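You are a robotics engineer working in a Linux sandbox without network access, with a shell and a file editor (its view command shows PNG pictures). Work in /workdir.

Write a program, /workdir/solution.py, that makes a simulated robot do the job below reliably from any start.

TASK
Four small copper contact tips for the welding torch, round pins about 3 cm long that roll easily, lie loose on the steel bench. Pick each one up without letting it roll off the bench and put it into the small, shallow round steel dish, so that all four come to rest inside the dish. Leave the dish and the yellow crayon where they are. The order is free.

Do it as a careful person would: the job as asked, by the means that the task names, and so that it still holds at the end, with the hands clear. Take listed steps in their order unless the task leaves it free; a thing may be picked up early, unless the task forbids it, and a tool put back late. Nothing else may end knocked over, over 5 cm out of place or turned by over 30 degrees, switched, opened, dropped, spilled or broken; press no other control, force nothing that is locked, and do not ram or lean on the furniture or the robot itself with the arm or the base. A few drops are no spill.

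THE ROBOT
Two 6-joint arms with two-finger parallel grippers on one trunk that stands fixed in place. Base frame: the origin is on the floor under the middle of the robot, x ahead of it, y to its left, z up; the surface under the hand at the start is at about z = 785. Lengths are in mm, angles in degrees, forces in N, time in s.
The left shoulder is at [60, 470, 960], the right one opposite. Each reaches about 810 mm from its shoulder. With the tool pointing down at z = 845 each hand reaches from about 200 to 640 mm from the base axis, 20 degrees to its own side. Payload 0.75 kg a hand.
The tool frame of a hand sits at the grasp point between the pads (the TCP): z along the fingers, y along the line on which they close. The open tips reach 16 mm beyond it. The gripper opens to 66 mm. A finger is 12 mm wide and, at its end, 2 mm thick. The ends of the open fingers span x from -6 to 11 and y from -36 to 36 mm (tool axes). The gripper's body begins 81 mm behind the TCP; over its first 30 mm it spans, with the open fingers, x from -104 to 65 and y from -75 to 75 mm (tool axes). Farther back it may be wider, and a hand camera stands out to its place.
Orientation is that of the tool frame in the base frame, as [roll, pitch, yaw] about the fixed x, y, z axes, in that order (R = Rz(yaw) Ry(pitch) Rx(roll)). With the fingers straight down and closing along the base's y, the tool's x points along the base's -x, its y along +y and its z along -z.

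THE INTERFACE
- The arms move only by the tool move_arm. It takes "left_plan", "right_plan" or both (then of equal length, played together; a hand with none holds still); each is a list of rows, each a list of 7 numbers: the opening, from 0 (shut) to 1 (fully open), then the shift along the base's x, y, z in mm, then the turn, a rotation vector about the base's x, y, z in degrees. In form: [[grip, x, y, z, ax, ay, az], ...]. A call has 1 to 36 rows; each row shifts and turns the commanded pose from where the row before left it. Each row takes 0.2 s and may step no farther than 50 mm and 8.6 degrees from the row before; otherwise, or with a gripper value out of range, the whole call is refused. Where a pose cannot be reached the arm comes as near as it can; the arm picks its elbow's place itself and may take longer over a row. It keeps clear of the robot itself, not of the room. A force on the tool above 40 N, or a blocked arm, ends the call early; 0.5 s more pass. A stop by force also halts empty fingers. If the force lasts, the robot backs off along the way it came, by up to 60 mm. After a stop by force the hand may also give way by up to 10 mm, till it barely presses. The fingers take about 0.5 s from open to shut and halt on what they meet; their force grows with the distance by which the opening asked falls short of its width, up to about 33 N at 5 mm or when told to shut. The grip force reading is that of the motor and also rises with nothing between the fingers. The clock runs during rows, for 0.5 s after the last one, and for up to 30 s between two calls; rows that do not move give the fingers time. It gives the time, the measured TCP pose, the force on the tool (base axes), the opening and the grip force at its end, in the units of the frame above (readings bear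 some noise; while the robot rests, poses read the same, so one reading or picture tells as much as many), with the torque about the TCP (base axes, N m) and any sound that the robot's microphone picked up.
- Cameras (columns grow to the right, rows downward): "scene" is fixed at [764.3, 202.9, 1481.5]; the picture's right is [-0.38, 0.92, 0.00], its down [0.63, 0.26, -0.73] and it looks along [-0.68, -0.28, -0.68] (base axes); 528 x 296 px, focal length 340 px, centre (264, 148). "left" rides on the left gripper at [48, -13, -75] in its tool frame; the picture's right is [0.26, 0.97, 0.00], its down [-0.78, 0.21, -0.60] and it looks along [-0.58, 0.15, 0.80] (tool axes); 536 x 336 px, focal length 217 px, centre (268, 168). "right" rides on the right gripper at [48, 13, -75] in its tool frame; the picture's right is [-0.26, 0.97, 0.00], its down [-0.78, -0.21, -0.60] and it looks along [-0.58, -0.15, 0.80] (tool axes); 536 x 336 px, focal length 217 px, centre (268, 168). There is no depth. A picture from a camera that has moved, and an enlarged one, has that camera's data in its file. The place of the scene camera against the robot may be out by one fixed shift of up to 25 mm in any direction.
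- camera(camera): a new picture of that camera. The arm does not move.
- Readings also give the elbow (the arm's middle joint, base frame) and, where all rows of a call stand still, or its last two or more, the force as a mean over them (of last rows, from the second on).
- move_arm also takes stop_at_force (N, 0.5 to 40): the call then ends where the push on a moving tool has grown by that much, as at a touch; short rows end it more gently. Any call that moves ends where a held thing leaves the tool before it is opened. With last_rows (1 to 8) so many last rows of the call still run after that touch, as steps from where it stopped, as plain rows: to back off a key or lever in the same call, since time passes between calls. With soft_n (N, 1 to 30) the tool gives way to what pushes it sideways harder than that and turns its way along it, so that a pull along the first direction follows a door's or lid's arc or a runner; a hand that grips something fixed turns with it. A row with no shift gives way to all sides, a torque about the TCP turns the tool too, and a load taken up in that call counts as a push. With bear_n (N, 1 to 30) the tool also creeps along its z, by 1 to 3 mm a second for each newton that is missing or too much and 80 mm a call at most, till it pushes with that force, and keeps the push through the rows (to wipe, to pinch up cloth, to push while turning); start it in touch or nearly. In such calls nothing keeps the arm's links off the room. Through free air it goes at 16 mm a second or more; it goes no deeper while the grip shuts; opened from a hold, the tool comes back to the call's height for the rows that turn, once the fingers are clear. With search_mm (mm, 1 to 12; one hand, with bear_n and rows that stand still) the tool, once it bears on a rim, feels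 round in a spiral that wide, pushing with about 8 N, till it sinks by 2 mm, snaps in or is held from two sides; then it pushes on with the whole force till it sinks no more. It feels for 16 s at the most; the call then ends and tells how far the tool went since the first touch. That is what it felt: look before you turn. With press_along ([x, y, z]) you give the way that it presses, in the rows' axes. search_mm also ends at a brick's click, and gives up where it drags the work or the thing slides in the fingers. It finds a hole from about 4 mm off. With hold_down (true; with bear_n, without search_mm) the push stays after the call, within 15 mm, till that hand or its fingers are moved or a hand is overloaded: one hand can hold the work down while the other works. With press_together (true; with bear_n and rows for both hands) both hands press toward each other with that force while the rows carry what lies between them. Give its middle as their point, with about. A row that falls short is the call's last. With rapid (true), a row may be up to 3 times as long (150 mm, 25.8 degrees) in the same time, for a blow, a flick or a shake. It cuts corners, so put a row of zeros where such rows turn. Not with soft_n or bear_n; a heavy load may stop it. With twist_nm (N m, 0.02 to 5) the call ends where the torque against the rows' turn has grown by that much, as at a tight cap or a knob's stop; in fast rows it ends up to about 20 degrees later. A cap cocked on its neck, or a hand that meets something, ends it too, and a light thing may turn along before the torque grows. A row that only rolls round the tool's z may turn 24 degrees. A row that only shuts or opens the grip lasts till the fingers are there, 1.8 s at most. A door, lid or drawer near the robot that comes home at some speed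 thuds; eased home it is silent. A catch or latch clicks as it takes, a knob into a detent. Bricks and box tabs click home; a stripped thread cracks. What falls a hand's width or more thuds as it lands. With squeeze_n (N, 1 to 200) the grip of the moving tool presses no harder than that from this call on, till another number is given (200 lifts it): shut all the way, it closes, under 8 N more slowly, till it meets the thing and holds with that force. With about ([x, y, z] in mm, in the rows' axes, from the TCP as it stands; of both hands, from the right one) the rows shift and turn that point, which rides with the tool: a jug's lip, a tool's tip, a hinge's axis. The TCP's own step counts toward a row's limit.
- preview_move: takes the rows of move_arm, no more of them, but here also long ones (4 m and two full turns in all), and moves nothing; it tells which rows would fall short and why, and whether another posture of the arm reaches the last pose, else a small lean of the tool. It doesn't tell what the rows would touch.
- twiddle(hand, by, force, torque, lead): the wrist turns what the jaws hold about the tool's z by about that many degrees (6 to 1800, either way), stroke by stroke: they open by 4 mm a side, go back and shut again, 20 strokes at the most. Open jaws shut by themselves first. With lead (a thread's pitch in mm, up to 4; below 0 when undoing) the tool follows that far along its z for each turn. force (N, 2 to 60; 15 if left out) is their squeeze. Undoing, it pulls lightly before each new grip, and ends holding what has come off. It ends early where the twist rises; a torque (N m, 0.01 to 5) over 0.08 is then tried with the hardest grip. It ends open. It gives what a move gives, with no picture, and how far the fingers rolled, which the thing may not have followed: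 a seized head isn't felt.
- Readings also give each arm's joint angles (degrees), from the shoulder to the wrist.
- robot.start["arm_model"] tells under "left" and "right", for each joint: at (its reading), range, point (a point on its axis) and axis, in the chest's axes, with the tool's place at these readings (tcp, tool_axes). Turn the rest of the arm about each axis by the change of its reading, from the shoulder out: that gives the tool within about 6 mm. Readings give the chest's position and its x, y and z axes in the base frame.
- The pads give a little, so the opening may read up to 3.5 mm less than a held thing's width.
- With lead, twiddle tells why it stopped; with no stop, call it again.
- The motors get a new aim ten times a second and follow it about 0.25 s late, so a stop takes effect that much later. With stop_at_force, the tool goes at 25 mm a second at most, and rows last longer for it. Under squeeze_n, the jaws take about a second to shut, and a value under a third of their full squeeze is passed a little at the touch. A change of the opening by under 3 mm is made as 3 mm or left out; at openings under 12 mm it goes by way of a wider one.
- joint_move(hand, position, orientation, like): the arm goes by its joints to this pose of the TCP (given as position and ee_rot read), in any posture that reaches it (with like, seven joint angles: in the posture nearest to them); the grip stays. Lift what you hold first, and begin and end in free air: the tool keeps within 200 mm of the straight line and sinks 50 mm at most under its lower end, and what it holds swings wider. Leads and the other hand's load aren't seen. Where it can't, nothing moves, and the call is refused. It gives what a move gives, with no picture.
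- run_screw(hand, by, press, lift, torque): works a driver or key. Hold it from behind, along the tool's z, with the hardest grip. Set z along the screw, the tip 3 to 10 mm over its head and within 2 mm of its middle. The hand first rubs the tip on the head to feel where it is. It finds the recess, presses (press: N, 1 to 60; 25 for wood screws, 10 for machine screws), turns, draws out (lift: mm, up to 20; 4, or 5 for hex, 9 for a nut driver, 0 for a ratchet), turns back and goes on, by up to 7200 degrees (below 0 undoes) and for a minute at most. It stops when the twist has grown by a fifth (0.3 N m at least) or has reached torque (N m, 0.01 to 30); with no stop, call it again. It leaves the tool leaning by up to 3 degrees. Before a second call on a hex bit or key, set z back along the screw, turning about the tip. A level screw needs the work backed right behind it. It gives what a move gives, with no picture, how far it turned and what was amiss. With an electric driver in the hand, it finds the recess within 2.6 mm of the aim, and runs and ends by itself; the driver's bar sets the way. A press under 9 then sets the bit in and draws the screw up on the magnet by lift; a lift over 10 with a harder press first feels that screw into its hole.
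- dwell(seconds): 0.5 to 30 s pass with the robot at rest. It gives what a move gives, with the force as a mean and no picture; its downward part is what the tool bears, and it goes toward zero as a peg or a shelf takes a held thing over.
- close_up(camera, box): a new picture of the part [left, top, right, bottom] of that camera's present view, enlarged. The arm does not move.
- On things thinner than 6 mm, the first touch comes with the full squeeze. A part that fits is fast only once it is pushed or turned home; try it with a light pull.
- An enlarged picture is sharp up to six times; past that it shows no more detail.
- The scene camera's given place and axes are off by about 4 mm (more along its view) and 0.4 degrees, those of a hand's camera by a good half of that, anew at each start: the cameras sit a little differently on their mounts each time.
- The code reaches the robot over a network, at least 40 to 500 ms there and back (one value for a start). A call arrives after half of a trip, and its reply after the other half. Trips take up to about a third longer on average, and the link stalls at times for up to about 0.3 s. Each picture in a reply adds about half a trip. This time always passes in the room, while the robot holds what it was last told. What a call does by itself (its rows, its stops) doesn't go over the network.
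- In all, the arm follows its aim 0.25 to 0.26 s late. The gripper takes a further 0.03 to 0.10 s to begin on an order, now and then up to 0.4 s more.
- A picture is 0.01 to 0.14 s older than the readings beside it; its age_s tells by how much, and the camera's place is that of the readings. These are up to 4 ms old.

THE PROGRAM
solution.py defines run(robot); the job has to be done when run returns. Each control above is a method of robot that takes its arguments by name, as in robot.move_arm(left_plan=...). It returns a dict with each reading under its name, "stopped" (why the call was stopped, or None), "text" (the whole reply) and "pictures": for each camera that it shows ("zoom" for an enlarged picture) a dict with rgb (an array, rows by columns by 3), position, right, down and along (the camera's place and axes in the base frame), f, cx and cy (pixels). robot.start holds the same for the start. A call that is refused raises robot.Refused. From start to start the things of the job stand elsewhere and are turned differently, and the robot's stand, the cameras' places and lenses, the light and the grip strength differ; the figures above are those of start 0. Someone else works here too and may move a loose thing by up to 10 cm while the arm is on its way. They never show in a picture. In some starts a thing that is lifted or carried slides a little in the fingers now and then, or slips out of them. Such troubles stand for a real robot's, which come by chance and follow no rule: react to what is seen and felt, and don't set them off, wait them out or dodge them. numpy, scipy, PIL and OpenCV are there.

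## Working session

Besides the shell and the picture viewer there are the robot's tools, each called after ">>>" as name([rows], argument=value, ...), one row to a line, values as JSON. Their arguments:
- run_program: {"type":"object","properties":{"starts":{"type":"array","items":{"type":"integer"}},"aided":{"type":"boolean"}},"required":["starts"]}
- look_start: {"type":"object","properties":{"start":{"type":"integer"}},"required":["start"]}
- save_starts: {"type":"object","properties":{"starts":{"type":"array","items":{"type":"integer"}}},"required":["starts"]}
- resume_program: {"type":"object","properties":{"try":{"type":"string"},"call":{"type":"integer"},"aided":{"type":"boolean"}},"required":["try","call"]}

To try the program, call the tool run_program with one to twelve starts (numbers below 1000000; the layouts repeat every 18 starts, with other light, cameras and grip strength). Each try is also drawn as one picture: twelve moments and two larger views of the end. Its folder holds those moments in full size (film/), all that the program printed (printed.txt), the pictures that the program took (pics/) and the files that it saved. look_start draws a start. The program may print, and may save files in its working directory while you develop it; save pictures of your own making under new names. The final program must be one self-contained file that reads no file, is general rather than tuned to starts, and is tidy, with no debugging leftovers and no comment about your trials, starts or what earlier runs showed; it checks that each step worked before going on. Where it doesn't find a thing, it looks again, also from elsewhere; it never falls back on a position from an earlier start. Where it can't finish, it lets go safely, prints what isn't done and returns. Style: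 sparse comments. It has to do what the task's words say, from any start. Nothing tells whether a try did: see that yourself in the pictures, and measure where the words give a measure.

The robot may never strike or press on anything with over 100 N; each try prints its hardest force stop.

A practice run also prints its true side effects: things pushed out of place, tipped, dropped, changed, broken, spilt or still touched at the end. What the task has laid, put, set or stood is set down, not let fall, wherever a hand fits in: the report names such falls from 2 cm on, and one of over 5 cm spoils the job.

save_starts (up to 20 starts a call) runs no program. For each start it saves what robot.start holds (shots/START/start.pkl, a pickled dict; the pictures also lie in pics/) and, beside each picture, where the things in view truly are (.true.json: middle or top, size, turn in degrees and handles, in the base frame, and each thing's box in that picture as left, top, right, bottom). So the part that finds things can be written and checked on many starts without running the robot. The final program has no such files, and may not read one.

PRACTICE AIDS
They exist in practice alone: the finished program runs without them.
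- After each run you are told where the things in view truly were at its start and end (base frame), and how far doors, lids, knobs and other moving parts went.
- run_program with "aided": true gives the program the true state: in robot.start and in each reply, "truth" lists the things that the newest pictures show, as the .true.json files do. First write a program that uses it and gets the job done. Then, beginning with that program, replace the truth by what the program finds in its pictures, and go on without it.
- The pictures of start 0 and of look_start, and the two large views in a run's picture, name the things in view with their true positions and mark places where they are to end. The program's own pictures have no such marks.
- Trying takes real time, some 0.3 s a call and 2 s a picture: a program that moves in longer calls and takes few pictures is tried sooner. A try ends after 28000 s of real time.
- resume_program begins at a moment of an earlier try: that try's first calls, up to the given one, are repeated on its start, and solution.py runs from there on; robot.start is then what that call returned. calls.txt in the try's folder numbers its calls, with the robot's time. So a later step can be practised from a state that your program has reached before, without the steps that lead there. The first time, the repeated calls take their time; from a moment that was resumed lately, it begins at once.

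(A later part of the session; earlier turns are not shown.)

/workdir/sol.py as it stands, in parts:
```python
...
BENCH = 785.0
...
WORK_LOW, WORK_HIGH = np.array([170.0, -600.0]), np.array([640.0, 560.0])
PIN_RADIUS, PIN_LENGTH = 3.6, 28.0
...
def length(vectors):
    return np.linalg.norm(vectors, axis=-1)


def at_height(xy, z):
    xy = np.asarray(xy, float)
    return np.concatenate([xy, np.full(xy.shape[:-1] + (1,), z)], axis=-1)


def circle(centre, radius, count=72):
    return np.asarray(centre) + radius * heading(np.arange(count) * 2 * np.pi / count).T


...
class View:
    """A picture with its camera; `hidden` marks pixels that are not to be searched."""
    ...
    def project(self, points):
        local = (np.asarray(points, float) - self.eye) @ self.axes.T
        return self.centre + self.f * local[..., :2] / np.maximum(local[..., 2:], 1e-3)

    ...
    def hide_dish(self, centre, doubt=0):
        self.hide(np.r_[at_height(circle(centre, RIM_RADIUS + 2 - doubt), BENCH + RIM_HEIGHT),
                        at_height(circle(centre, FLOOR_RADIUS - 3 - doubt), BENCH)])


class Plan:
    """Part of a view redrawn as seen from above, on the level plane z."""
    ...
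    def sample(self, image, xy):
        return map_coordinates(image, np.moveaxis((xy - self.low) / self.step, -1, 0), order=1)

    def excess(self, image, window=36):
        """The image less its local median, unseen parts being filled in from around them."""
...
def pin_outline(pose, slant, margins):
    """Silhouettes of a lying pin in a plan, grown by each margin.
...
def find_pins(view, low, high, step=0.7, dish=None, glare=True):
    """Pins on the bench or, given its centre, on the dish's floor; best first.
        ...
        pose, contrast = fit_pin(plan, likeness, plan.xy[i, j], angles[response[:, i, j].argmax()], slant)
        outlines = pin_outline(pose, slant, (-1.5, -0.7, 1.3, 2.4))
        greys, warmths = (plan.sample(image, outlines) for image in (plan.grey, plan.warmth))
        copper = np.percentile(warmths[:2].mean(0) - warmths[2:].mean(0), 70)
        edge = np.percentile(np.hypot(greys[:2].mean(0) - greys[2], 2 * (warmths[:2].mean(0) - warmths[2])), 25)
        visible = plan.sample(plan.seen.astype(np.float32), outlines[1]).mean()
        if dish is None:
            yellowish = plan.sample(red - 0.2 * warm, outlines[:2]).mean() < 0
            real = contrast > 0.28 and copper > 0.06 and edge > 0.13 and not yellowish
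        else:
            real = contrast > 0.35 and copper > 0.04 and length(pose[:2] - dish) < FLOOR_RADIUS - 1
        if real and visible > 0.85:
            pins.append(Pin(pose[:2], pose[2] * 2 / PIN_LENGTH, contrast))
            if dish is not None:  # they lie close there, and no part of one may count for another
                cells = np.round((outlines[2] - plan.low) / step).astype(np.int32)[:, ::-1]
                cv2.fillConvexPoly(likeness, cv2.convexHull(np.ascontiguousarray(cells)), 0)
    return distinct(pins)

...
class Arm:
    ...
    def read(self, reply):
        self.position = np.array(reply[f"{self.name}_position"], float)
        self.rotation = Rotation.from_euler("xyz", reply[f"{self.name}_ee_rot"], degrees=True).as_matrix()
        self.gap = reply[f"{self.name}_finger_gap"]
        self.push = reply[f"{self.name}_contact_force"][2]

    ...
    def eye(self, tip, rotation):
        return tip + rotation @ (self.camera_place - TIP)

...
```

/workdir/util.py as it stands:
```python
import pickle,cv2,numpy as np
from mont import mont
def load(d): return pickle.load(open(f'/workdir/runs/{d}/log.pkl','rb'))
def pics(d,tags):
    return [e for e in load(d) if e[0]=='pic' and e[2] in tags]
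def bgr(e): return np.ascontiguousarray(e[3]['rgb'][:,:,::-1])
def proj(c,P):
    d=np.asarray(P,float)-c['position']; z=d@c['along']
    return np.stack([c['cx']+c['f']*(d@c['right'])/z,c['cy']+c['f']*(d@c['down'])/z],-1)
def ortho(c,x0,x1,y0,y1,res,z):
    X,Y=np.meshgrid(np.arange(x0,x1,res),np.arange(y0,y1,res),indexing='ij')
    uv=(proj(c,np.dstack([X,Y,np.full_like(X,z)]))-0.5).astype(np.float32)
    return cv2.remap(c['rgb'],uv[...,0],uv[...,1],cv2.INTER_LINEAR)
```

```bash
cd /workdir && mv mont.py mont2.py && cat > mont.py <<'EOF'
import cv2,numpy as np
def mont(ims,out='/tmp/m.png',cols=3,w=500):
    ims=[cv2.resize(i,(w,int(i.shape[0]*w/i.shape[1]))) for i in ims]
    h=max(i.shape[0] for i in ims); m=np.zeros((h*((len(ims)+cols-1)//cols),w*cols,3),np.uint8)
    for k,i in enumerate(ims): m[k//cols*h:k//cols*h+i.shape[0],k%cols*w:k%cols*w+w]=i
    cv2.imwrite(out,m)
EOF
cat > tphantom.py <<'EOF'
import sys,glob,json,cv2,numpy as np
from sol import *
def pic(run,k):
    f=glob.glob(f'runs/{run}/pics/{k:03d}_*.png')[0]
    p=json.load(open(f[:-4]+'.json')); p['rgb']=cv2.imread(f)[:,:,::-1]; return p
def stats(v,pin):
    plan=Plan(v,pin.xy-70,pin.xy+70,BENCH+PIN_RADIUS,0.7)
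    slant=(pin.xy-v.eye[:2])/(v.eye[2]-BENCH-PIN_RADIUS)
    o=pin_outline(np.r_[pin.xy,pin.angle*14,0],slant,(-1.5,-0.7,3,6,10))
    g,w,r=(plan.sample(im,o) for im in (plan.grey,plan.warmth,plan.redness))
    return dict(xy=pin.xy.round(),s=round(pin.score,2),g_in=g[:2].mean().round(2),g_out=np.median(g[2:]).round(2),w_in=w[:2].mean().round(2),w_out=np.median(w[2:]).round(2),r_in=r[:2].mean().round(2),r_out=np.median(r[2:]).round(2))
if __name__=='__main__':
    ims=[]
    for run,ks in (('018_start5013',[5,6,7,8,10,11,12,13,14,15,17,18,19]),('018_start5022',[288,289,292,380,381,384,470,471,474,584])):
        for k in ks:
            p=pic(run,k); v=View(p)
            v.hide_dish(np.array([318,-71.]) if '5013' in run else np.array([292,-8.]))
            pins=find_pins(v,WORK_LOW,WORK_HIGH)
            im=np.ascontiguousarray(p['rgb'][:,:,::-1])
            for pin in pins:
                print(run[-4:],k,{a:(float(b) if np.ndim(b)==0 else b) for a,b in stats(v,pin).items()})
                cv2.circle(im,tuple(int(a) for a in v.project(at_height(pin.xy,BENCH+3.6))),25,(0,255,0),1)
            if pins: ims.append(im)
    from mont import mont
    mont(ims[:12])
EOF
python3 tphantom.py
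```

```text
5013 8 {'xy': array([376.,  79.]), 's': 0.65, 'g_in': 5.059999942779541, 'g_out': 4.920000076293945, 'w_in': 0.3100000023841858, 'w_out': 0.14000000059604645, 'r_in': 0.1899999976158142, 'r_out': 0.10000000149011612}
5013 8 {'xy': array([271., 223.]), 's': 0.62, 'g_in': 4.809999942779541, 'g_out': 4.739999771118164, 'w_in': 0.3700000047683716, 'w_out': 0.1599999964237213, 'r_in': 0.23999999463558197, 'r_out': 0.12999999523162842}
5013 10 {'xy': array([376.,  79.]), 's': 0.65, 'g_in': 5.059999942779541, 'g_out': 4.920000076293945, 'w_in': 0.3199999928474426, 'w_out': 0.14000000059604645, 'r_in': 0.20000000298023224, 'r_out': 0.10000000149011612}
5013 10 {'xy': array([271., 223.]), 's': 0.61, 'g_in': 4.800000190734863, 'g_out': 4.739999771118164, 'w_in': 0.36000001430511475, 'w_out': 0.1599999964237213, 'r_in': 0.23999999463558197, 'r_out': 0.12999999523162842}
5013 13 {'xy': array([375.,  79.]), 's': 0.65, 'g_in': 4.949999809265137, 'g_out': 4.869999885559082, 'w_in': 0.3400000035762787, 'w_out': 0.14000000059604645, 'r_in': 0.2199999988079071, 'r_out': 0.10000000149011612}
5013 14 {'xy': array([ 450., -188.]), 's': 0.79, 'g_in': 4.559999942779541, 'g_out': 4.960000038146973, 'w_in': 0.4099999964237213, 'w_out': 0.17000000178813934, 'r_in': 0.27000001072883606, 'r_out': 0.12999999523162842}
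5013 14 {'xy': array([376.,  79.]), 's': 0.67, 'g_in': 4.869999885559082, 'g_out': 4.789999961853027, 'w_in': 0.3499999940395355, 'w_out': 0.14000000059604645, 'r_in': 0.23000000417232513, 'r_out': 0.10000000149011612}
5013 14 {'xy': array([ 389., -199.]), 's': 0.6, 'g_in': 5.119999885559082, 'g_out': 4.949999809265137, 'w_in': 0.25999999046325684, 'w_out': 0.20000000298023224, 'r_in': 0.1599999964237213, 'r_out': 0.14000000059604645}
5013 15 {'xy': array([ 389., -199.]), 's': 0.54, 'g_in': 5.150000095367432, 'g_out': 5.070000171661377, 'w_in': 0.23999999463558197, 'w_out': 0.1899999976158142, 'r_in': 0.15000000596046448, 'r_out': 0.12999999523162842}
5013 15 {'xy': array([ 229., -266.]), 's': 0.41, 'g_in': 4.25, 'g_out': 4.090000152587891, 'w_in': 0.5799999833106995, 'w_out': 0.18000000715255737, 'r_in': 0.5299999713897705, 'r_out': 0.12999999523162842}
5013 18 {'xy': array([ 450., -188.]), 's': 0.72, 'g_in': 4.690000057220459, 'g_out': 5.090000152587891, 'w_in': 0.38999998569488525, 'w_out': 0.1599999964237213, 'r_in': 0.25, 'r_out': 0.12999999523162842}
5013 18 {'xy': array([ 388., -199.]), 's': 0.53, 'g_in': 5.170000076293945, 'g_out': 5.079999923706055, 'w_in': 0.23000000417232513, 'w_out': 0.1899999976158142, 'r_in': 0.14000000059604645, 'r_out': 0.12999999523162842}
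5013 19 {'xy': array([ 389., -199.]), 's': 0.62, 'g_in': 5.110000133514404, 'g_out': 4.96999979019165, 'w_in': 0.25, 'w_out': 0.20000000298023224, 'r_in': 0.1599999964237213, 'r_out': 0.14000000059604645}
5013 19 {'xy': array([ 229., -266.]), 's': 0.43, 'g_in': 4.139999866485596, 'g_out': 4.010000228881836, 'w_in': 0.550000011920929, 'w_out': 0.17000000178813934, 'r_in': 0.5099999904632568, 'r_out': 0.12999999523162842}
5022 292 {'xy': array([ 223., -141.]), 's': 0.53, 'g_in': 4.300000190734863, 'g_out': 4.210000038146973, 'w_in': 0.36000001430511475, 'w_out': 0.10000000149011612, 'r_in': 0.25999999046325684, 'r_out': 0.09000000357627869}
5022 384 {'xy': array([ 223., -139.]), 's': 0.57, 'g_in': 4.449999809265137, 'g_out': 4.380000114440918, 'w_in': 0.4000000059604645, 'w_out': 0.10000000149011612, 'r_in': 0.3199999928474426, 'r_out': 0.09000000357627869}
5022 474 {'xy': array([ 221., -135.]), 's': 0.59, 'g_in': 4.340000152587891, 'g_out': 4.139999866485596, 'w_in': 0.6899999976158142, 'w_out': 0.10999999940395355, 'r_in': 0.6600000262260437, 'r_out': 0.09000000357627869}
5022 584 {'xy': array([ 222., -126.]), 's': 0.58, 'g_in': 4.389999866485596, 'g_out': 4.21999979019165, 'w_in': 0.5600000023841858, 'w_out': 0.10000000149011612, 'r_in': 0.5, 'r_out': 0.09000000357627869}
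```

View /tmp/m.png

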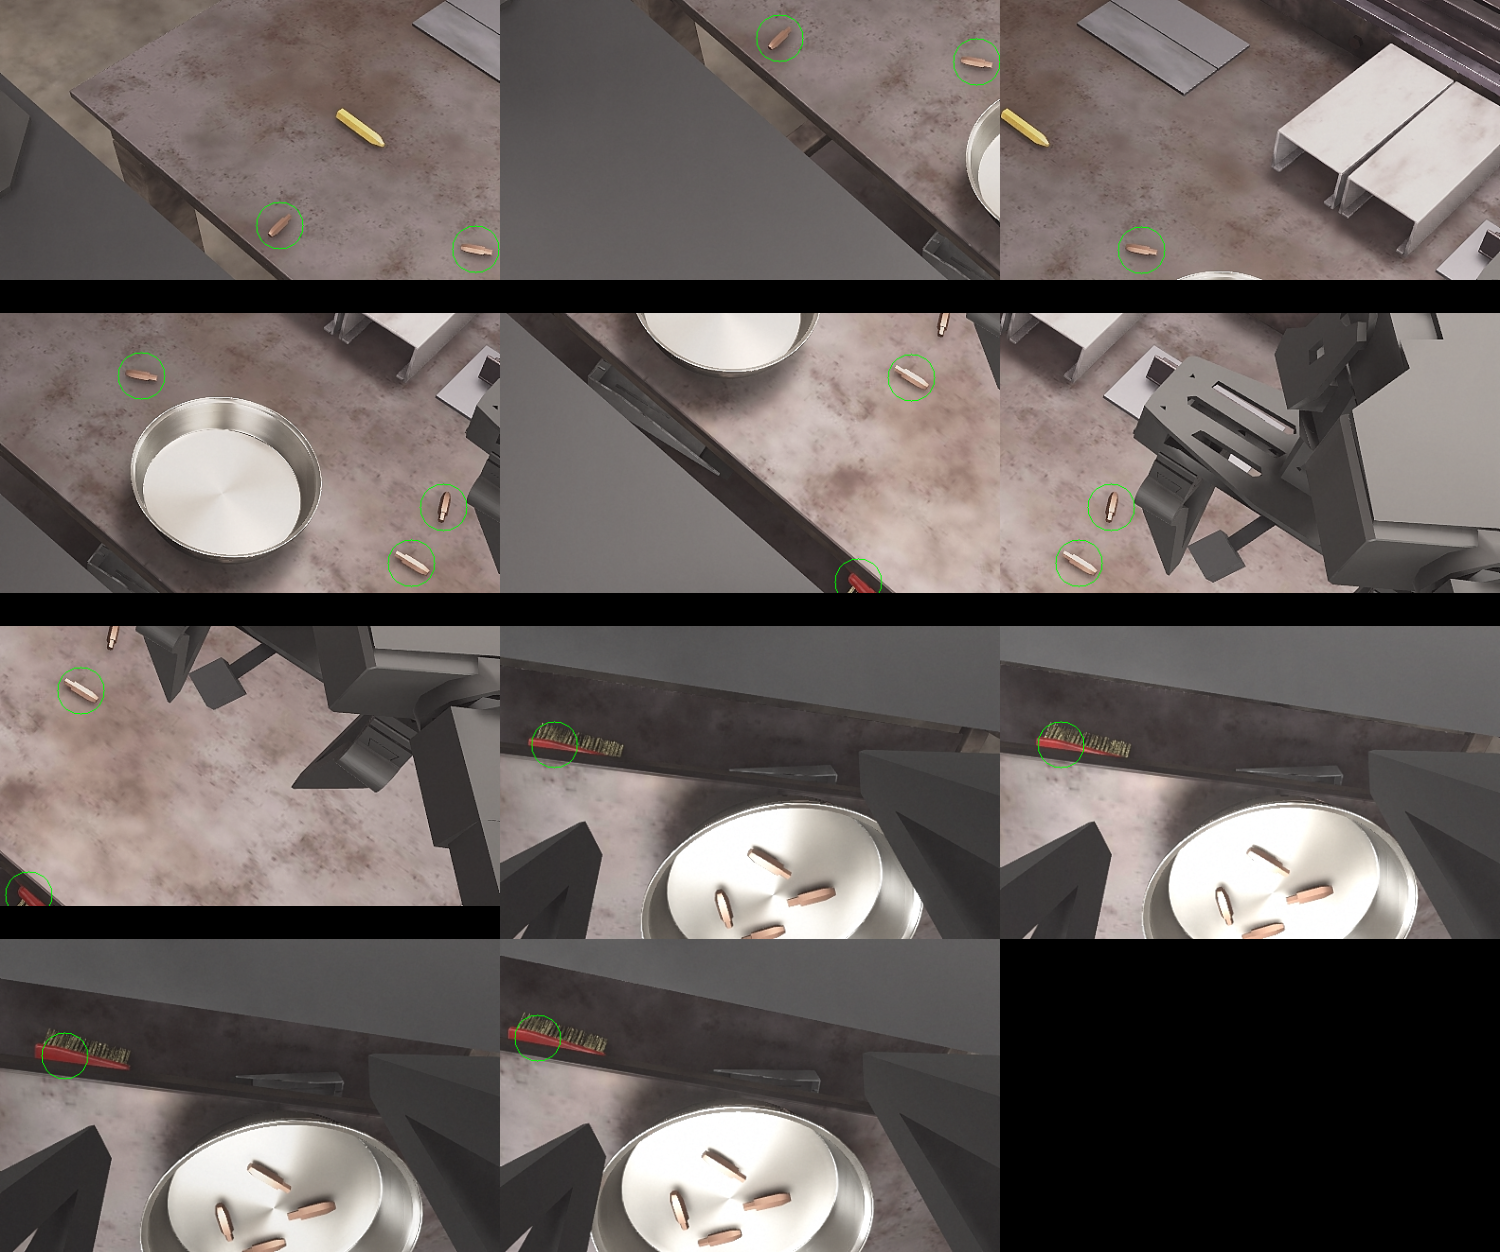

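```bash
cd /workdir && cat > tred.py <<'EOF'
from tphantom import *
from util import load
from multiprocessing import Pool
def redstat(v,pin):
    plan=Plan(v,pin.xy-60,pin.xy+60,BENCH+PIN_RADIUS,0.7)
    slant=(pin.xy-v.eye[:2])/(v.eye[2]-BENCH-PIN_RADIUS)
    o=pin_outline(np.r_[pin.xy,pin.angle*14,0],slant,(-1.5,-0.7,1.3,2.4))
    warm,red=plan.excess(plan.warmth),plan.excess(plan.redness)
    return [round(float(np.percentile(plan.sample(red-k*warm,o[:2]),q)),3) for k,q in ((0.7,90),(0.7,80),(0.6,90))]
def one(d):
    L=load(d); out=[]
    for i,e in enumerate(L):
        if e[0]=='pic': last=e; n=sum(x[0]=='pic' for x in L[:i])
        if e[0]=='call' and e[1]=='find_pins' and 'Pin' in e[3] and 'count_from_above' not in e[2]:
            if 'survey' in e[2] and last[5]['box'][2]-last[5]['box'][0]<160: continue
            import re
            v=View(last[3])
            ps=[np.array(m.split(),float) for m in re.findall(r'Pin\(\[([^\]]*)\]',e[3])]
            for xy in ps:
                for p in find_pins(v,xy-45,xy+45):
                    if length(p.xy-xy)<25: out.append((redstat(v,p),d,n,e[2][-2],p.xy.round().tolist()))
    return out
if __name__=='__main__':
    for run,ks in (('018_start5013',[15,19]),('018_start5022',[292,384,474,584])):
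        for k in ks:
            v=View(pic(run,k)); v.hide_dish(np.array([318,-71.]) if '5013' in run else np.array([292,-8.]))
            for p in find_pins(v,WORK_LOW,WORK_HIGH): print(run,k,p.xy.round(),redstat(v,p))
    ds=[d.split('/')[1] for p in sys.argv[1:] for d in sorted(glob.glob('runs/'+p))]
    R=sum(Pool(2).map(one,ds),[])
    A=np.array([r[0] for r in R]); print(len(R),np.percentile(A,[50,90,99,100],axis=0))
    for r in sorted(R,key=lambda r:-r[0][0])[:12]: print(r)
EOF
time python3 tred.py '015_*' '016_*' '014_*'
```

```text
018_start5013 15 [ 389. -199.] [-0.01, -0.012, 0.001]
018_start5013 15 [ 229. -266.] [0.214, 0.17, 0.285]
018_start5013 19 [ 389. -199.] [-0.013, -0.017, 0.002]
018_start5013 19 [ 229. -266.] [0.218, 0.164, 0.288]
018_start5022 292 [ 223. -141.] [0.127, 0.078, 0.171]
018_start5022 384 [ 223. -139.] [0.144, 0.122, 0.195]
018_start5022 474 [ 221. -135.] [0.22, 0.204, 0.295]
018_start5022 584 [ 222. -126.] [0.181, 0.167, 0.244]
1002 [[-0.011   -0.017    0.01   ]
 [ 0.002   -0.005    0.02   ]
 [ 0.01199  0.00599  0.02999]
 [ 0.026    0.018    0.05   ]]
([0.026, 0.018, 0.045], '014_start119', 93, 'approach', [426.0, -57.0])
([0.024, 0.016, 0.05], '014_start119', 93, 'approach', [401.0, -40.0])
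([0.021, 0.016, 0.045], '014_start119', 93, 'approach', [417.0, -15.0])
([0.02, 0.0, 0.021], '014_start119', 12, 'approach', [358.0, 126.0])
([0.018, 0.008, 0.038], '015_start202', 8, 'survey', [392.0, 293.0])
([0.017, 0.005, 0.034], '015_start202', 7, 'survey', [358.0, 143.0])
([0.017, 0.008, 0.017], '014_start114', 48, 'approach', [347.0, -170.0])
([0.013, 0.004, 0.031], '016_start303', 3, 'survey', [407.0, -256.0])
([0.013, 0.007, 0.03], '016_start303', 50, 'approach', [437.0, -253.0])
([0.012, 0.0, 0.035], '015_start202', 9, 'survey', [357.0, 143.0])
([0.012, 0.007, 0.017], '014_start114', 11, 'survey', [385.0, 204.0])
([0.011, -0.006, 0.028], '015_start202', 7, 'survey', [464.0, -135.0])
real	0m58.764s
user	1m51.455s
sys	0m0.896s
```

```bash
cd /workdir && cp sol.py sol_v6.py && python3 - <<'EOF'
s=open('sol.py').read()
old='''            real = contrast > 0.28 and copper > 0.06 and edge > 0.13 and not yellowish
'''
new='''            reddish = np.percentile(plan.sample(red - 0.7 * warm, outlines[:2]), 90) > 0.07
            real = contrast > 0.28 and copper > 0.06 and edge > 0.13 and not (yellowish or reddish)
'''
assert old in s
open('sol.py','w').write(s.replace(old,new))
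EOF
python3 tphantom.py | cut -c1-60; cp sol.py solution.py; awk 'length>120' solution.py
```

```text
5013 8 {'xy': array([376.,  79.]), 's': 0.65, 'g_in': 5.0599
5013 8 {'xy': array([271., 223.]), 's': 0.62, 'g_in': 4.8099
5013 10 {'xy': array([376.,  79.]), 's': 0.65, 'g_in': 5.059
5013 10 {'xy': array([271., 223.]), 's': 0.61, 'g_in': 4.800
5013 13 {'xy': array([375.,  79.]), 's': 0.65, 'g_in': 4.949
5013 14 {'xy': array([ 450., -188.]), 's': 0.79, 'g_in': 4.5
5013 14 {'xy': array([376.,  79.]), 's': 0.67, 'g_in': 4.869
5013 14 {'xy': array([ 389., -199.]), 's': 0.6, 'g_in': 5.11
5013 15 {'xy': array([ 389., -199.]), 's': 0.54, 'g_in': 5.1
5013 18 {'xy': array([ 450., -188.]), 's': 0.72, 'g_in': 4.6
5013 18 {'xy': array([ 388., -199.]), 's': 0.53, 'g_in': 5.1
5013 19 {'xy': array([ 389., -199.]), 's': 0.62, 'g_in': 5.1
```

>>> run_program(starts=[5013,5022,72000,72001,72002,72003,72004,72005,72006,72007,72008,72009])

```text
start 5013: the program ran to its end; ended at 264 s after 240 calls; force stops 0; side effects: none; picture: runs/019_start5013/film.png
truly, at the start (base frame, mm): contact tip middle [366.0, 62.0, 788.0], turned 121.0 degrees; tip dish middle [318.0, -71.0, 806.0], turned 68.0 degrees; contact tip middle [262.0, 206.0, 788.0], turned -171.0 degrees; contact tip middle [439.0, -204.0, 788.0], turned 23.0 degrees; contact tip middle [378.0, -215.0, 788.0], turned -84.0 degrees; yellow marking crayon middle [395.0, 240.0, 790.0], turned -90.0 degrees; fillet base plate middle [570.0, -200.0, 787.0], turned -90.0 degrees; angle bracket middle [587.0, -200.0, 804.0], turned -90.0 degrees; channel offcut middle [610.0, -71.0, 810.0], turned -90.0 degrees; channel offcut middle [610.0, 6.0, 810.0], turned -92.0 degrees; butt joint plate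 middle [564.0, 240.0, 787.0], turned -90.0 degrees
truly, at the end (base frame, mm): contact tip middle [411.0, -54.0, 802.0], turned 125.0 degrees; tip dish middle [407.0, -70.0, 806.0], turned 58.0 degrees; contact tip middle [396.0, -79.0, 802.0], turned 121.0 degrees; contact tip middle [432.0, -51.0, 802.0], turned 50.0 degrees; contact tip middle [414.0, -84.0, 802.0], turned -128.0 degrees; yellow marking crayon middle [395.0, 240.0, 790.0], turned -90.0 degrees
truly, parts that move: near clamp arm turns from 0 (shut) to 85 (open) degrees: 1.3 at the start, 1.3 to 1.3 on the way, 1.3 at the end; near clamp handle turns from 0 (shut) to 60 (open) degrees: -0 at the start, -0 to -0 on the way, -0 at the end
All four contact tips are in the dish.

start 5022: the program ran to its end; ended at 221 s after 217 calls; force stops 0; side effects: none; picture: runs/019_start5022/film.png
truly, at the start (base frame, mm): contact tip middle [382.0, 192.0, 788.0], turned 84.0 degrees; tip dish middle [292.0, -8.0, 806.0], turned -3.0 degrees; contact tip middle [377.0, 136.0, 788.0], turned -167.0 degrees; contact tip middle [314.0, -174.0, 788.0], turned -167.0 degrees; contact tip middle [330.0, -272.0, 788.0], turned -63.0 degrees; yellow marking crayon middle [395.0, 290.0, 790.0], turned -90.0 degrees; channel offcut middle [610.0, 56.0, 810.0], turned -92.0 degrees; channel offcut middle [610.0, -21.0, 810.0], turned -90.0 degrees; butt joint plate middle [564.0, 290.0, 787.0], turned -90.0 degrees; butt joint plate middle [616.0, 290.0, 787.0], turned -90.0 degrees; fillet base plate middle [570.0, -150.0, 787.0], turned -90.0 degrees; angle bracket middle [587.0, -150.0, 804.0], turned -90.0 degrees
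truly, at the end (base frame, mm): contact tip middle [322.0, -9.0, 802.0], turned 118.0 degrees; tip dish middle [292.0, -8.0, 806.0], turned -4.0 degrees; contact tip middle [284.0, 14.0, 802.0], turned 116.0 degrees; contact tip middle [289.0, -35.0, 802.0], turned 60.0 degrees; yellow marking crayon middle [395.0, 290.0, 790.0], turned -90.0 degrees
truly, parts that move: near clamp arm turns from 0 (shut) to 85 (open) degrees: 1.3 at the start, 1.3 to 1.3 on the way, 1.3 at the end
All four contact tips are in the dish.

start 72000: the program ran to its end; ended at 233 s after 193 calls; force stops 0; side effects: none; picture: runs/019_start72000/film.png
truly, at the start (base frame, mm): contact tip middle [382.0, 192.0, 788.0], turned 84.0 degrees; tip dish middle [292.0, -8.0, 806.0], turned -3.0 degrees; contact tip middle [377.0, 136.0, 788.0], turned -167.0 degrees; contact tip middle [314.0, -174.0, 788.0], turned -167.0 degrees; contact tip middle [330.0, -272.0, 788.0], turned -63.0 degrees; yellow marking crayon middle [395.0, 290.0, 790.0], turned -90.0 degrees; channel offcut middle [610.0, 56.0, 810.0], turned -92.0 degrees; channel offcut middle [610.0, -21.0, 810.0], turned -90.0 degrees; butt joint plate middle [564.0, 290.0, 787.0], turned -90.0 degrees; angle bracket middle [587.0, -150.0, 804.0], turned -90.0 degrees; fillet base plate middle [570.0, -150.0, 787.0], turned -90.0 degrees; butt joint plate middle [616.0, 290.0, 787.0], turned -90.0 degrees
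truly, at the end (base frame, mm): contact tip middle [320.0, -7.0, 802.0], turned 119.0 degrees; tip dish middle [292.0, -8.0, 806.0], turned -3.0 degrees; contact tip middle [286.0, 12.0, 802.0], turned 116.0 degrees; contact tip middle [288.0, -34.0, 802.0], turned -120.0 degrees; contact tip middle [264.0, -15.0, 802.0], turned 63.0 degrees; yellow marking crayon middle [395.0, 290.0, 790.0], turned -90.0 degrees
All four contact tips are in the dish.

start 72001: the program ran to its end; ended at 220 s after 192 calls; force stops 0; side effects: none; picture: runs/019_start72001/film.png
truly, at the start (base frame, mm): contact tip middle [319.0, 283.0, 788.0], turned -66.0 degrees; tip dish middle [349.0, 35.0, 806.0], turned 102.0 degrees; contact tip middle [453.0, 168.0, 788.0], turned 37.0 degrees; contact tip middle [356.0, -131.0, 788.0], turned 169.0 degrees; yellow marking crayon middle [395.0, 340.0, 790.0], turned -90.0 degrees; channel offcut middle [610.0, 106.0, 810.0], turned -92.0 degrees; channel offcut middle [610.0, 29.0, 810.0], turned -90.0 degrees; butt joint plate middle [564.0, 340.0, 787.0], turned -90.0 degrees; fillet base plate middle [570.0, -100.0, 787.0], turned -90.0 degrees; angle bracket middle [587.0, -100.0, 804.0], turned -90.0 degrees; butt joint plate middle [616.0, 340.0, 787.0], turned -90.0 degrees
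truly, at the end (base frame, mm): contact tip middle [372.0, 41.0, 802.0], turned -57.0 degrees; tip dish middle [348.0, 34.0, 806.0], turned 102.0 degrees; contact tip middle [349.0, 53.0, 802.0], turned -58.0 degrees; contact tip middle [321.0, 34.0, 802.0], turned -116.0 degrees; contact tip middle [345.0, 13.0, 802.0], turned -120.0 degrees; yellow marking crayon middle [395.0, 340.0, 790.0], turned -90.0 degrees
truly, parts that move: near clamp arm turns from 0 (shut) to 85 (open) degrees: 1.3 at the start, 1.3 to 1.3 on the way, 1.3 at the end; near clamp handle turns from 0 (shut) to 60 (open) degrees: -0 at the start, -0 to -0 on the way, -0 at the end; first ram pusher slides from 0 (shut) to 25 (open) mm: 21.7 at the start, 21.7 to 21.7 on the way, 21.7 at the end
All four contact tips are in the dish.

start 72002: the program ran to its end; ended at 290 s after 210 calls; force stops 0; side effects: none; picture: runs/019_start72002/film.png
truly, at the start (base frame, mm): contact tip middle [458.0, 193.0, 788.0], turned -58.0 degrees; tip dish middle [349.0, -71.0, 806.0], turned 133.0 degrees; contact tip middle [414.0, 203.0, 788.0], turned 130.0 degrees; contact tip middle [494.0, -143.0, 788.0], turned 153.0 degrees; contact tip middle [301.0, -373.0, 788.0], turned 58.0 degrees; yellow marking crayon middle [395.0, 290.0, 790.0], turned -90.0 degrees; angle bracket middle [587.0, -150.0, 804.0], turned -90.0 degrees; fillet base plate middle [570.0, -150.0, 787.0], turned -90.0 degrees; channel offcut middle [610.0, 56.0, 810.0], turned -92.0 degrees; channel offcut middle [610.0, -21.0, 810.0], turned -90.0 degrees
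truly, at the end (base frame, mm): contact tip middle [342.0, -46.0, 802.0], turned -58.0 degrees; tip dish middle [349.0, -70.0, 806.0], turned 135.0 degrees; contact tip middle [377.0, -59.0, 802.0], turned 124.0 degrees; contact tip middle [335.0, -84.0, 802.0], turned -124.0 degrees; contact tip middle [361.0, -94.0, 802.0], turned 53.0 degrees; yellow marking crayon middle [395.0, 290.0, 790.0], turned -90.0 degrees
truly, parts that move: near clamp arm turns from 0 (shut) to 85 (open) degrees: 1.3 at the start, 1.3 to 1.3 on the way, 1.3 at the end; near clamp handle turns from 0 (shut) to 60 (open) degrees: -0 at the start, -0 to -0 on the way, -0 at the end
All four contact tips are in the dish.

start 72003: the program ran to its end; ended at 309 s after 231 calls; force stops 0; side effects: none; picture: runs/019_start72003/film.png
truly, at the start (base frame, mm): contact tip middle [361.0, 175.0, 788.0], turned -66.0 degrees; tip dish middle [344.0, 47.0, 806.0], turned -165.0 degrees; contact tip middle [417.0, 168.0, 788.0], turned 8.0 degrees; contact tip middle [363.0, -90.0, 788.0], turned -51.0 degrees; contact tip middle [335.0, -234.0, 788.0], turned 10.0 degrees; yellow marking crayon middle [395.0, 340.0, 790.0], turned -90.0 degrees; angle bracket middle [587.0, -100.0, 804.0], turned -90.0 degrees; fillet base plate middle [570.0, -100.0, 787.0], turned -90.0 degrees; channel offcut middle [610.0, 106.0, 810.0], turned -92.0 degrees; channel offcut middle [610.0, 29.0, 810.0], turned -90.0 degrees; butt joint plate middle [564.0, 340.0, 787.0], turned -90.0 degrees; butt joint plate middle [616.0, 340.0, 787.0], turned -90.0 degrees; near frame rail middle [746.0, -58.0, 869.0], turned -90.0 degrees
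truly, at the end (base frame, mm): contact tip middle [339.0, 62.0, 802.0], turned -55.0 degrees; tip dish middle [344.0, 46.0, 806.0], turned -164.0 degrees; contact tip middle [366.0, 47.0, 802.0], turned -54.0 degrees; contact tip middle [339.0, 23.0, 802.0], turned 54.0 degrees; contact tip middle [321.0, 44.0, 802.0], turned 60.0 degrees; yellow marking crayon middle [395.0, 340.0, 790.0], turned -90.0 degrees
truly, parts that move: near clamp arm turns from 0 (shut) to 85 (open) degrees: 1.3 at the start, 1.3 to 1.3 on the way, 1.3 at the end
All four contact tips are in the dish.

start 72004: the program ran to its end; ended at 336 s after 312 calls; force stops 0; side effects: none; picture: runs/019_start72004/film.png
truly, at the start (base frame, mm): contact tip middle [373.0, 163.0, 788.0], turned -117.0 degrees; tip dish middle [449.0, 24.0, 806.0], turned 142.0 degrees; contact tip middle [406.0, 312.0, 788.0], turned 158.0 degrees; contact tip middle [479.0, -111.0, 788.0], turned -30.0 degrees; contact tip middle [337.0, -133.0, 788.0], turned -170.0 degrees; yellow marking crayon middle [445.0, 340.0, 790.0], turned -90.0 degrees; fillet base plate middle [620.0, -100.0, 787.0], turned -90.0 degrees; angle bracket middle [637.0, -100.0, 804.0], turned -90.0 degrees
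truly, at the end (base frame, mm): contact tip middle [433.0, 42.0, 802.0], turned 134.0 degrees; tip dish middle [448.0, 24.0, 806.0], turned 141.0 degrees; contact tip middle [435.0, 12.0, 802.0], turned 132.0 degrees; contact tip middle [450.0, 42.0, 802.0], turned 134.0 degrees; contact tip middle [477.0, 12.0, 802.0], turned -133.0 degrees; yellow marking crayon middle [445.0, 340.0, 790.0], turned -90.0 degrees
truly, parts that move: near clamp arm turns from 0 (shut) to 85 (open) degrees: 1.3 at the start, 1.3 to 1.3 on the way, 1.3 at the end; near clamp handle turns from 0 (shut) to 60 (open) degrees: -0 at the start, -0 to -0 on the way, -0 at the end; first ram pusher slides from 0 (shut) to 25 (open) mm: 21.7 at the start, 21.7 to 21.7 on the way, 21.7 at the end
Setback: a tip slipped from the fingers
All four contact tips are in the dish.

start 72005: the program ran to its end; ended at 222 s after 223 calls; force stops 0; side effects: none; picture: runs/019_start72005/film.png
truly, at the start (base frame, mm): contact tip middle [448.0, 138.0, 788.0], turned 81.0 degrees; tip dish middle [382.0, 1.0, 806.0], turned 87.0 degrees; contact tip middle [391.0, 131.0, 788.0], turned -3.0 degrees; contact tip middle [447.0, -166.0, 788.0], turned -4.0 degrees; contact tip middle [306.0, -155.0, 788.0], turned 82.0 degrees; yellow marking crayon middle [395.0, 290.0, 790.0], turned -90.0 degrees; channel offcut middle [610.0, 56.0, 810.0], turned -92.0 degrees; butt joint plate middle [564.0, 290.0, 787.0], turned -90.0 degrees; channel offcut middle [610.0, -21.0, 810.0], turned -90.0 degrees; butt joint plate middle [616.0, 290.0, 787.0], turned -90.0 degrees; angle bracket middle [587.0, -150.0, 804.0], turned -90.0 degrees; fillet base plate middle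 [570.0, -150.0, 787.0], turned -90.0 degrees
truly, at the end (base frame, mm): contact tip middle [406.0, -10.0, 802.0], turned 132.0 degrees; tip dish middle [382.0, 1.0, 806.0], turned 88.0 degrees; contact tip middle [387.0, 16.0, 802.0], turned -57.0 degrees; contact tip middle [358.0, -3.0, 802.0], turned 59.0 degrees; contact tip middle [388.0, -22.0, 802.0], turned 52.0 degrees; yellow marking crayon middle [395.0, 290.0, 790.0], turned -90.0 degrees
All four contact tips are in the dish.

start 72006: the program ran to its end; ended at 268 s after 216 calls; force stops 0; side effects: none; picture: runs/019_start72006/film.png
truly, at the start (base frame, mm): contact tip middle [319.0, 96.0, 788.0], turned -87.0 degrees; tip dish middle [333.0, -40.0, 806.0], turned -142.0 degrees; contact tip middle [393.0, 201.0, 788.0], turned 24.0 degrees; contact tip middle [388.0, -173.0, 788.0], turned -8.0 degrees; contact tip middle [360.0, -380.0, 788.0], turned 53.0 degrees; yellow marking crayon middle [395.0, 290.0, 790.0], turned -90.0 degrees; angle bracket middle [587.0, -150.0, 804.0], turned -90.0 degrees; fillet base plate middle [570.0, -150.0, 787.0], turned -90.0 degrees; channel offcut middle [610.0, 56.0, 810.0], turned -92.0 degrees; channel offcut middle [610.0, -21.0, 810.0], turned -90.0 degrees; butt joint plate middle [564.0, 290.0, 787.0], turned -90.0 degrees; butt joint plate middle [616.0, 290.0, 787.0], turned -90.0 degrees; near frame rail middle [745.0, -108.0, 869.0], turned -90.0 degrees
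truly, at the end (base frame, mm): contact tip middle [310.0, -45.0, 802.0], turned -64.0 degrees; tip dish middle [333.0, -39.0, 806.0], turned -142.0 degrees; contact tip middle [344.0, -62.0, 802.0], turned -63.0 degrees; contact tip middle [334.0, -12.0, 802.0], turned 62.0 degrees; contact tip middle [355.0, -33.0, 802.0], turned 48.0 degrees; yellow marking crayon middle [395.0, 290.0, 790.0], turned -90.0 degrees; butt joint plate middle [564.0, 290.0, 787.0], turned -90.0 degrees
truly, parts that move: near clamp arm turns from 0 (shut) to 85 (open) degrees: 1.3 at the start, 1.3 to 1.3 on the way, 1.3 at the end; near clamp handle turns from 0 (shut) to 60 (open) degrees: -0 at the start, -0 to -0 on the way, -0 at the end
All four contact tips are in the dish.

start 72007: the program ran to its end; ended at 290 s after 231 calls; force stops 0; side effects: none; picture: runs/019_start72007/film.png
truly, at the start (base frame, mm): contact tip middle [354.0, 198.0, 788.0], turned -72.0 degrees; tip dish middle [339.0, 18.0, 806.0], turned -180.0 degrees; contact tip middle [399.0, 125.0, 788.0], turned -5.0 degrees; contact tip middle [354.0, -138.0, 788.0], turned 65.0 degrees; contact tip middle [428.0, -331.0, 788.0], turned -114.0 degrees; yellow marking crayon middle [395.0, 240.0, 790.0], turned -90.0 degrees; angle bracket middle [587.0, -200.0, 804.0], turned -90.0 degrees; fillet base plate middle [570.0, -200.0, 787.0], turned -90.0 degrees; channel offcut middle [610.0, 6.0, 810.0], turned -92.0 degrees; butt joint plate middle [564.0, 240.0, 787.0], turned -90.0 degrees; channel offcut middle [610.0, -71.0, 810.0], turned -90.0 degrees; butt joint plate middle [616.0, 240.0, 787.0], turned -90.0 degrees; near frame rail middle [746.0, -158.0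, 869.0], turned -90.0 degrees
truly, at the end (base frame, mm): contact tip middle [364.0, 19.0, 802.0], turned -55.0 degrees; tip dish middle [339.0, 18.0, 806.0], turned -180.0 degrees; contact tip middle [331.0, 38.0, 802.0], turned -56.0 degrees; contact tip middle [341.0, 2.0, 802.0], turned 60.0 degrees; contact tip middle [319.0, 20.0, 802.0], turned -117.0 degrees; yellow marking crayon middle [395.0, 240.0, 790.0], turned -90.0 degrees
truly, parts that move: near clamp arm turns from 0 (shut) to 85 (open) degrees: 1.3 at the start, 1.3 to 1.3 on the way, 1.3 at the end; near clamp handle turns from 0 (shut) to 60 (open) degrees: -0 at the start, -0 to -0 on the way, -0 at the end; first ram pusher slides from 0 (shut) to 25 (open) mm: 21.7 at the start, 21.7 to 21.7 on the way, 21.7 at the end
All four contact tips are in the dish.

start 72008: the program ran to its end; ended at 204 s after 212 calls; force stops 0; side effects: none; picture: runs/019_start72008/film.png
truly, at the start (base frame, mm): contact tip middle [330.0, 213.0, 788.0], turned 13.0 degrees; tip dish middle [354.0, -7.0, 806.0], turned -4.0 degrees; contact tip middle [369.0, 189.0, 788.0], turned 103.0 degrees; contact tip middle [348.0, -167.0, 788.0], turned -48.0 degrees; contact tip middle [365.0, -282.0, 788.0], turned -100.0 degrees; yellow marking crayon middle [395.0, 290.0, 790.0], turned -90.0 degrees; angle bracket middle [587.0, -150.0, 804.0], turned -90.0 degrees; fillet base plate middle [570.0, -150.0, 787.0], turned -90.0 degrees; channel offcut middle [610.0, 56.0, 810.0], turned -92.0 degrees; channel offcut middle [610.0, -21.0, 810.0], turned -90.0 degrees
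truly, at the end (base frame, mm): contact tip middle [356.0, 9.0, 802.0], turned -64.0 degrees; tip dish middle [354.0, -8.0, 806.0], turned -4.0 degrees; contact tip middle [329.0, -7.0, 802.0], turned 113.0 degrees; contact tip middle [382.0, 2.0, 802.0], turned 54.0 degrees; contact tip middle [362.0, -29.0, 802.0], turned -127.0 degrees; yellow marking crayon middle [395.0, 290.0, 790.0], turned -90.0 degrees
truly, parts that move: near clamp arm turns from 0 (shut) to 85 (open) degrees: 1.3 at the start, 1.3 to 1.3 on the way, 1.3 at the end
All four contact tips are in the dish.

start 72009: the program ran to its end; ended at 263 s after 215 calls; force stops 0; side effects: none; picture: runs/019_start72009/film.png
truly, at the start (base frame, mm): contact tip middle [366.0, 62.0, 788.0], turned 121.0 degrees; tip dish middle [318.0, -71.0, 806.0], turned 68.0 degrees; contact tip middle [262.0, 206.0, 788.0], turned -171.0 degrees; contact tip middle [439.0, -204.0, 788.0], turned 23.0 degrees; contact tip middle [378.0, -215.0, 788.0], turned -84.0 degrees; yellow marking crayon middle [395.0, 240.0, 790.0], turned -90.0 degrees; channel offcut middle [610.0, 6.0, 810.0], turned -92.0 degrees; butt joint plate middle [564.0, 240.0, 787.0], turned -90.0 degrees; channel offcut middle [610.0, -71.0, 810.0], turned -90.0 degrees; butt joint plate middle [616.0, 240.0, 787.0], turned -90.0 degrees; angle bracket middle [587.0, -200.0, 804.0], turned -90.0 degrees; fillet base plate middle [570.0, -200.0, 787.0], turned -90.0 degrees
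truly, at the end (base frame, mm): contact tip middle [307.0, -78.0, 802.0], turned 116.0 degrees; tip dish middle [317.0, -69.0, 806.0], turned 68.0 degrees; contact tip middle [339.0, -93.0, 802.0], turned 118.0 degrees; contact tip middle [340.0, -63.0, 802.0], turned 59.0 degrees; contact tip middle [317.0, -43.0, 802.0], turned -119.0 degrees; yellow marking crayon middle [395.0, 240.0, 790.0], turned -90.0 degrees
truly, parts that move: near clamp arm turns from 0 (shut) to 85 (open) degrees: 1.3 at the start, 1.3 to 1.3 on the way, 1.3 at the end; near clamp handle turns from 0 (shut) to 60 (open) degrees: -0 at the start, -0 to -0 on the way, -0 at the end
All four contact tips are in the dish.
```

```bash
cd /workdir && cat > lastz.sh <<'EOF'
#!/bin/bash
for r in "$@"; do s=$(ls runs/$r/pics | grep _scene.png | sort -n | tail -1 | cut -d_ -f1); echo -n "$r:$((10#$s+1)) "; done
EOF
chmod +x lastz.sh; ls runs/019_start5013/pics | grep png | sed 's/.png//; s/_zoom/z/; s/_scene/S/; s/_left/L/; s/_right/R/' | tr '\n' ' '; echo
S=$(ls runs/019_start5013/pics | grep _scene.png | sort -n | cut -d_ -f1 | sed -n '2,6p' | tr '\n' ' ')
python3 mont2.py 019_start5013 $S $(./lastz.sh 019_start5022)
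```

```text
000L 000R 000S 003S 004z 005z 006z 007z 008z 010z 011z 012z 013z 014z 016z 017z 018z 019z 022L 023z 026L 027z 028S 030z 044z 050L 075L 076z 080L 081z 082S 084z 097z 102L 133R 134z 137R 138z 139S 141z 154z 170z 176R 196S 197z 198z 199z 200z 201z 202z 203z 204z 205z 207z 208z 209z 210z 211z 213R 214z 218R 219z 220S 222z 235z 240R 256S 257z 258z 259z 260z 261z 262z 263z 264z 265z 266z 267z 268z 269z 270z 
```

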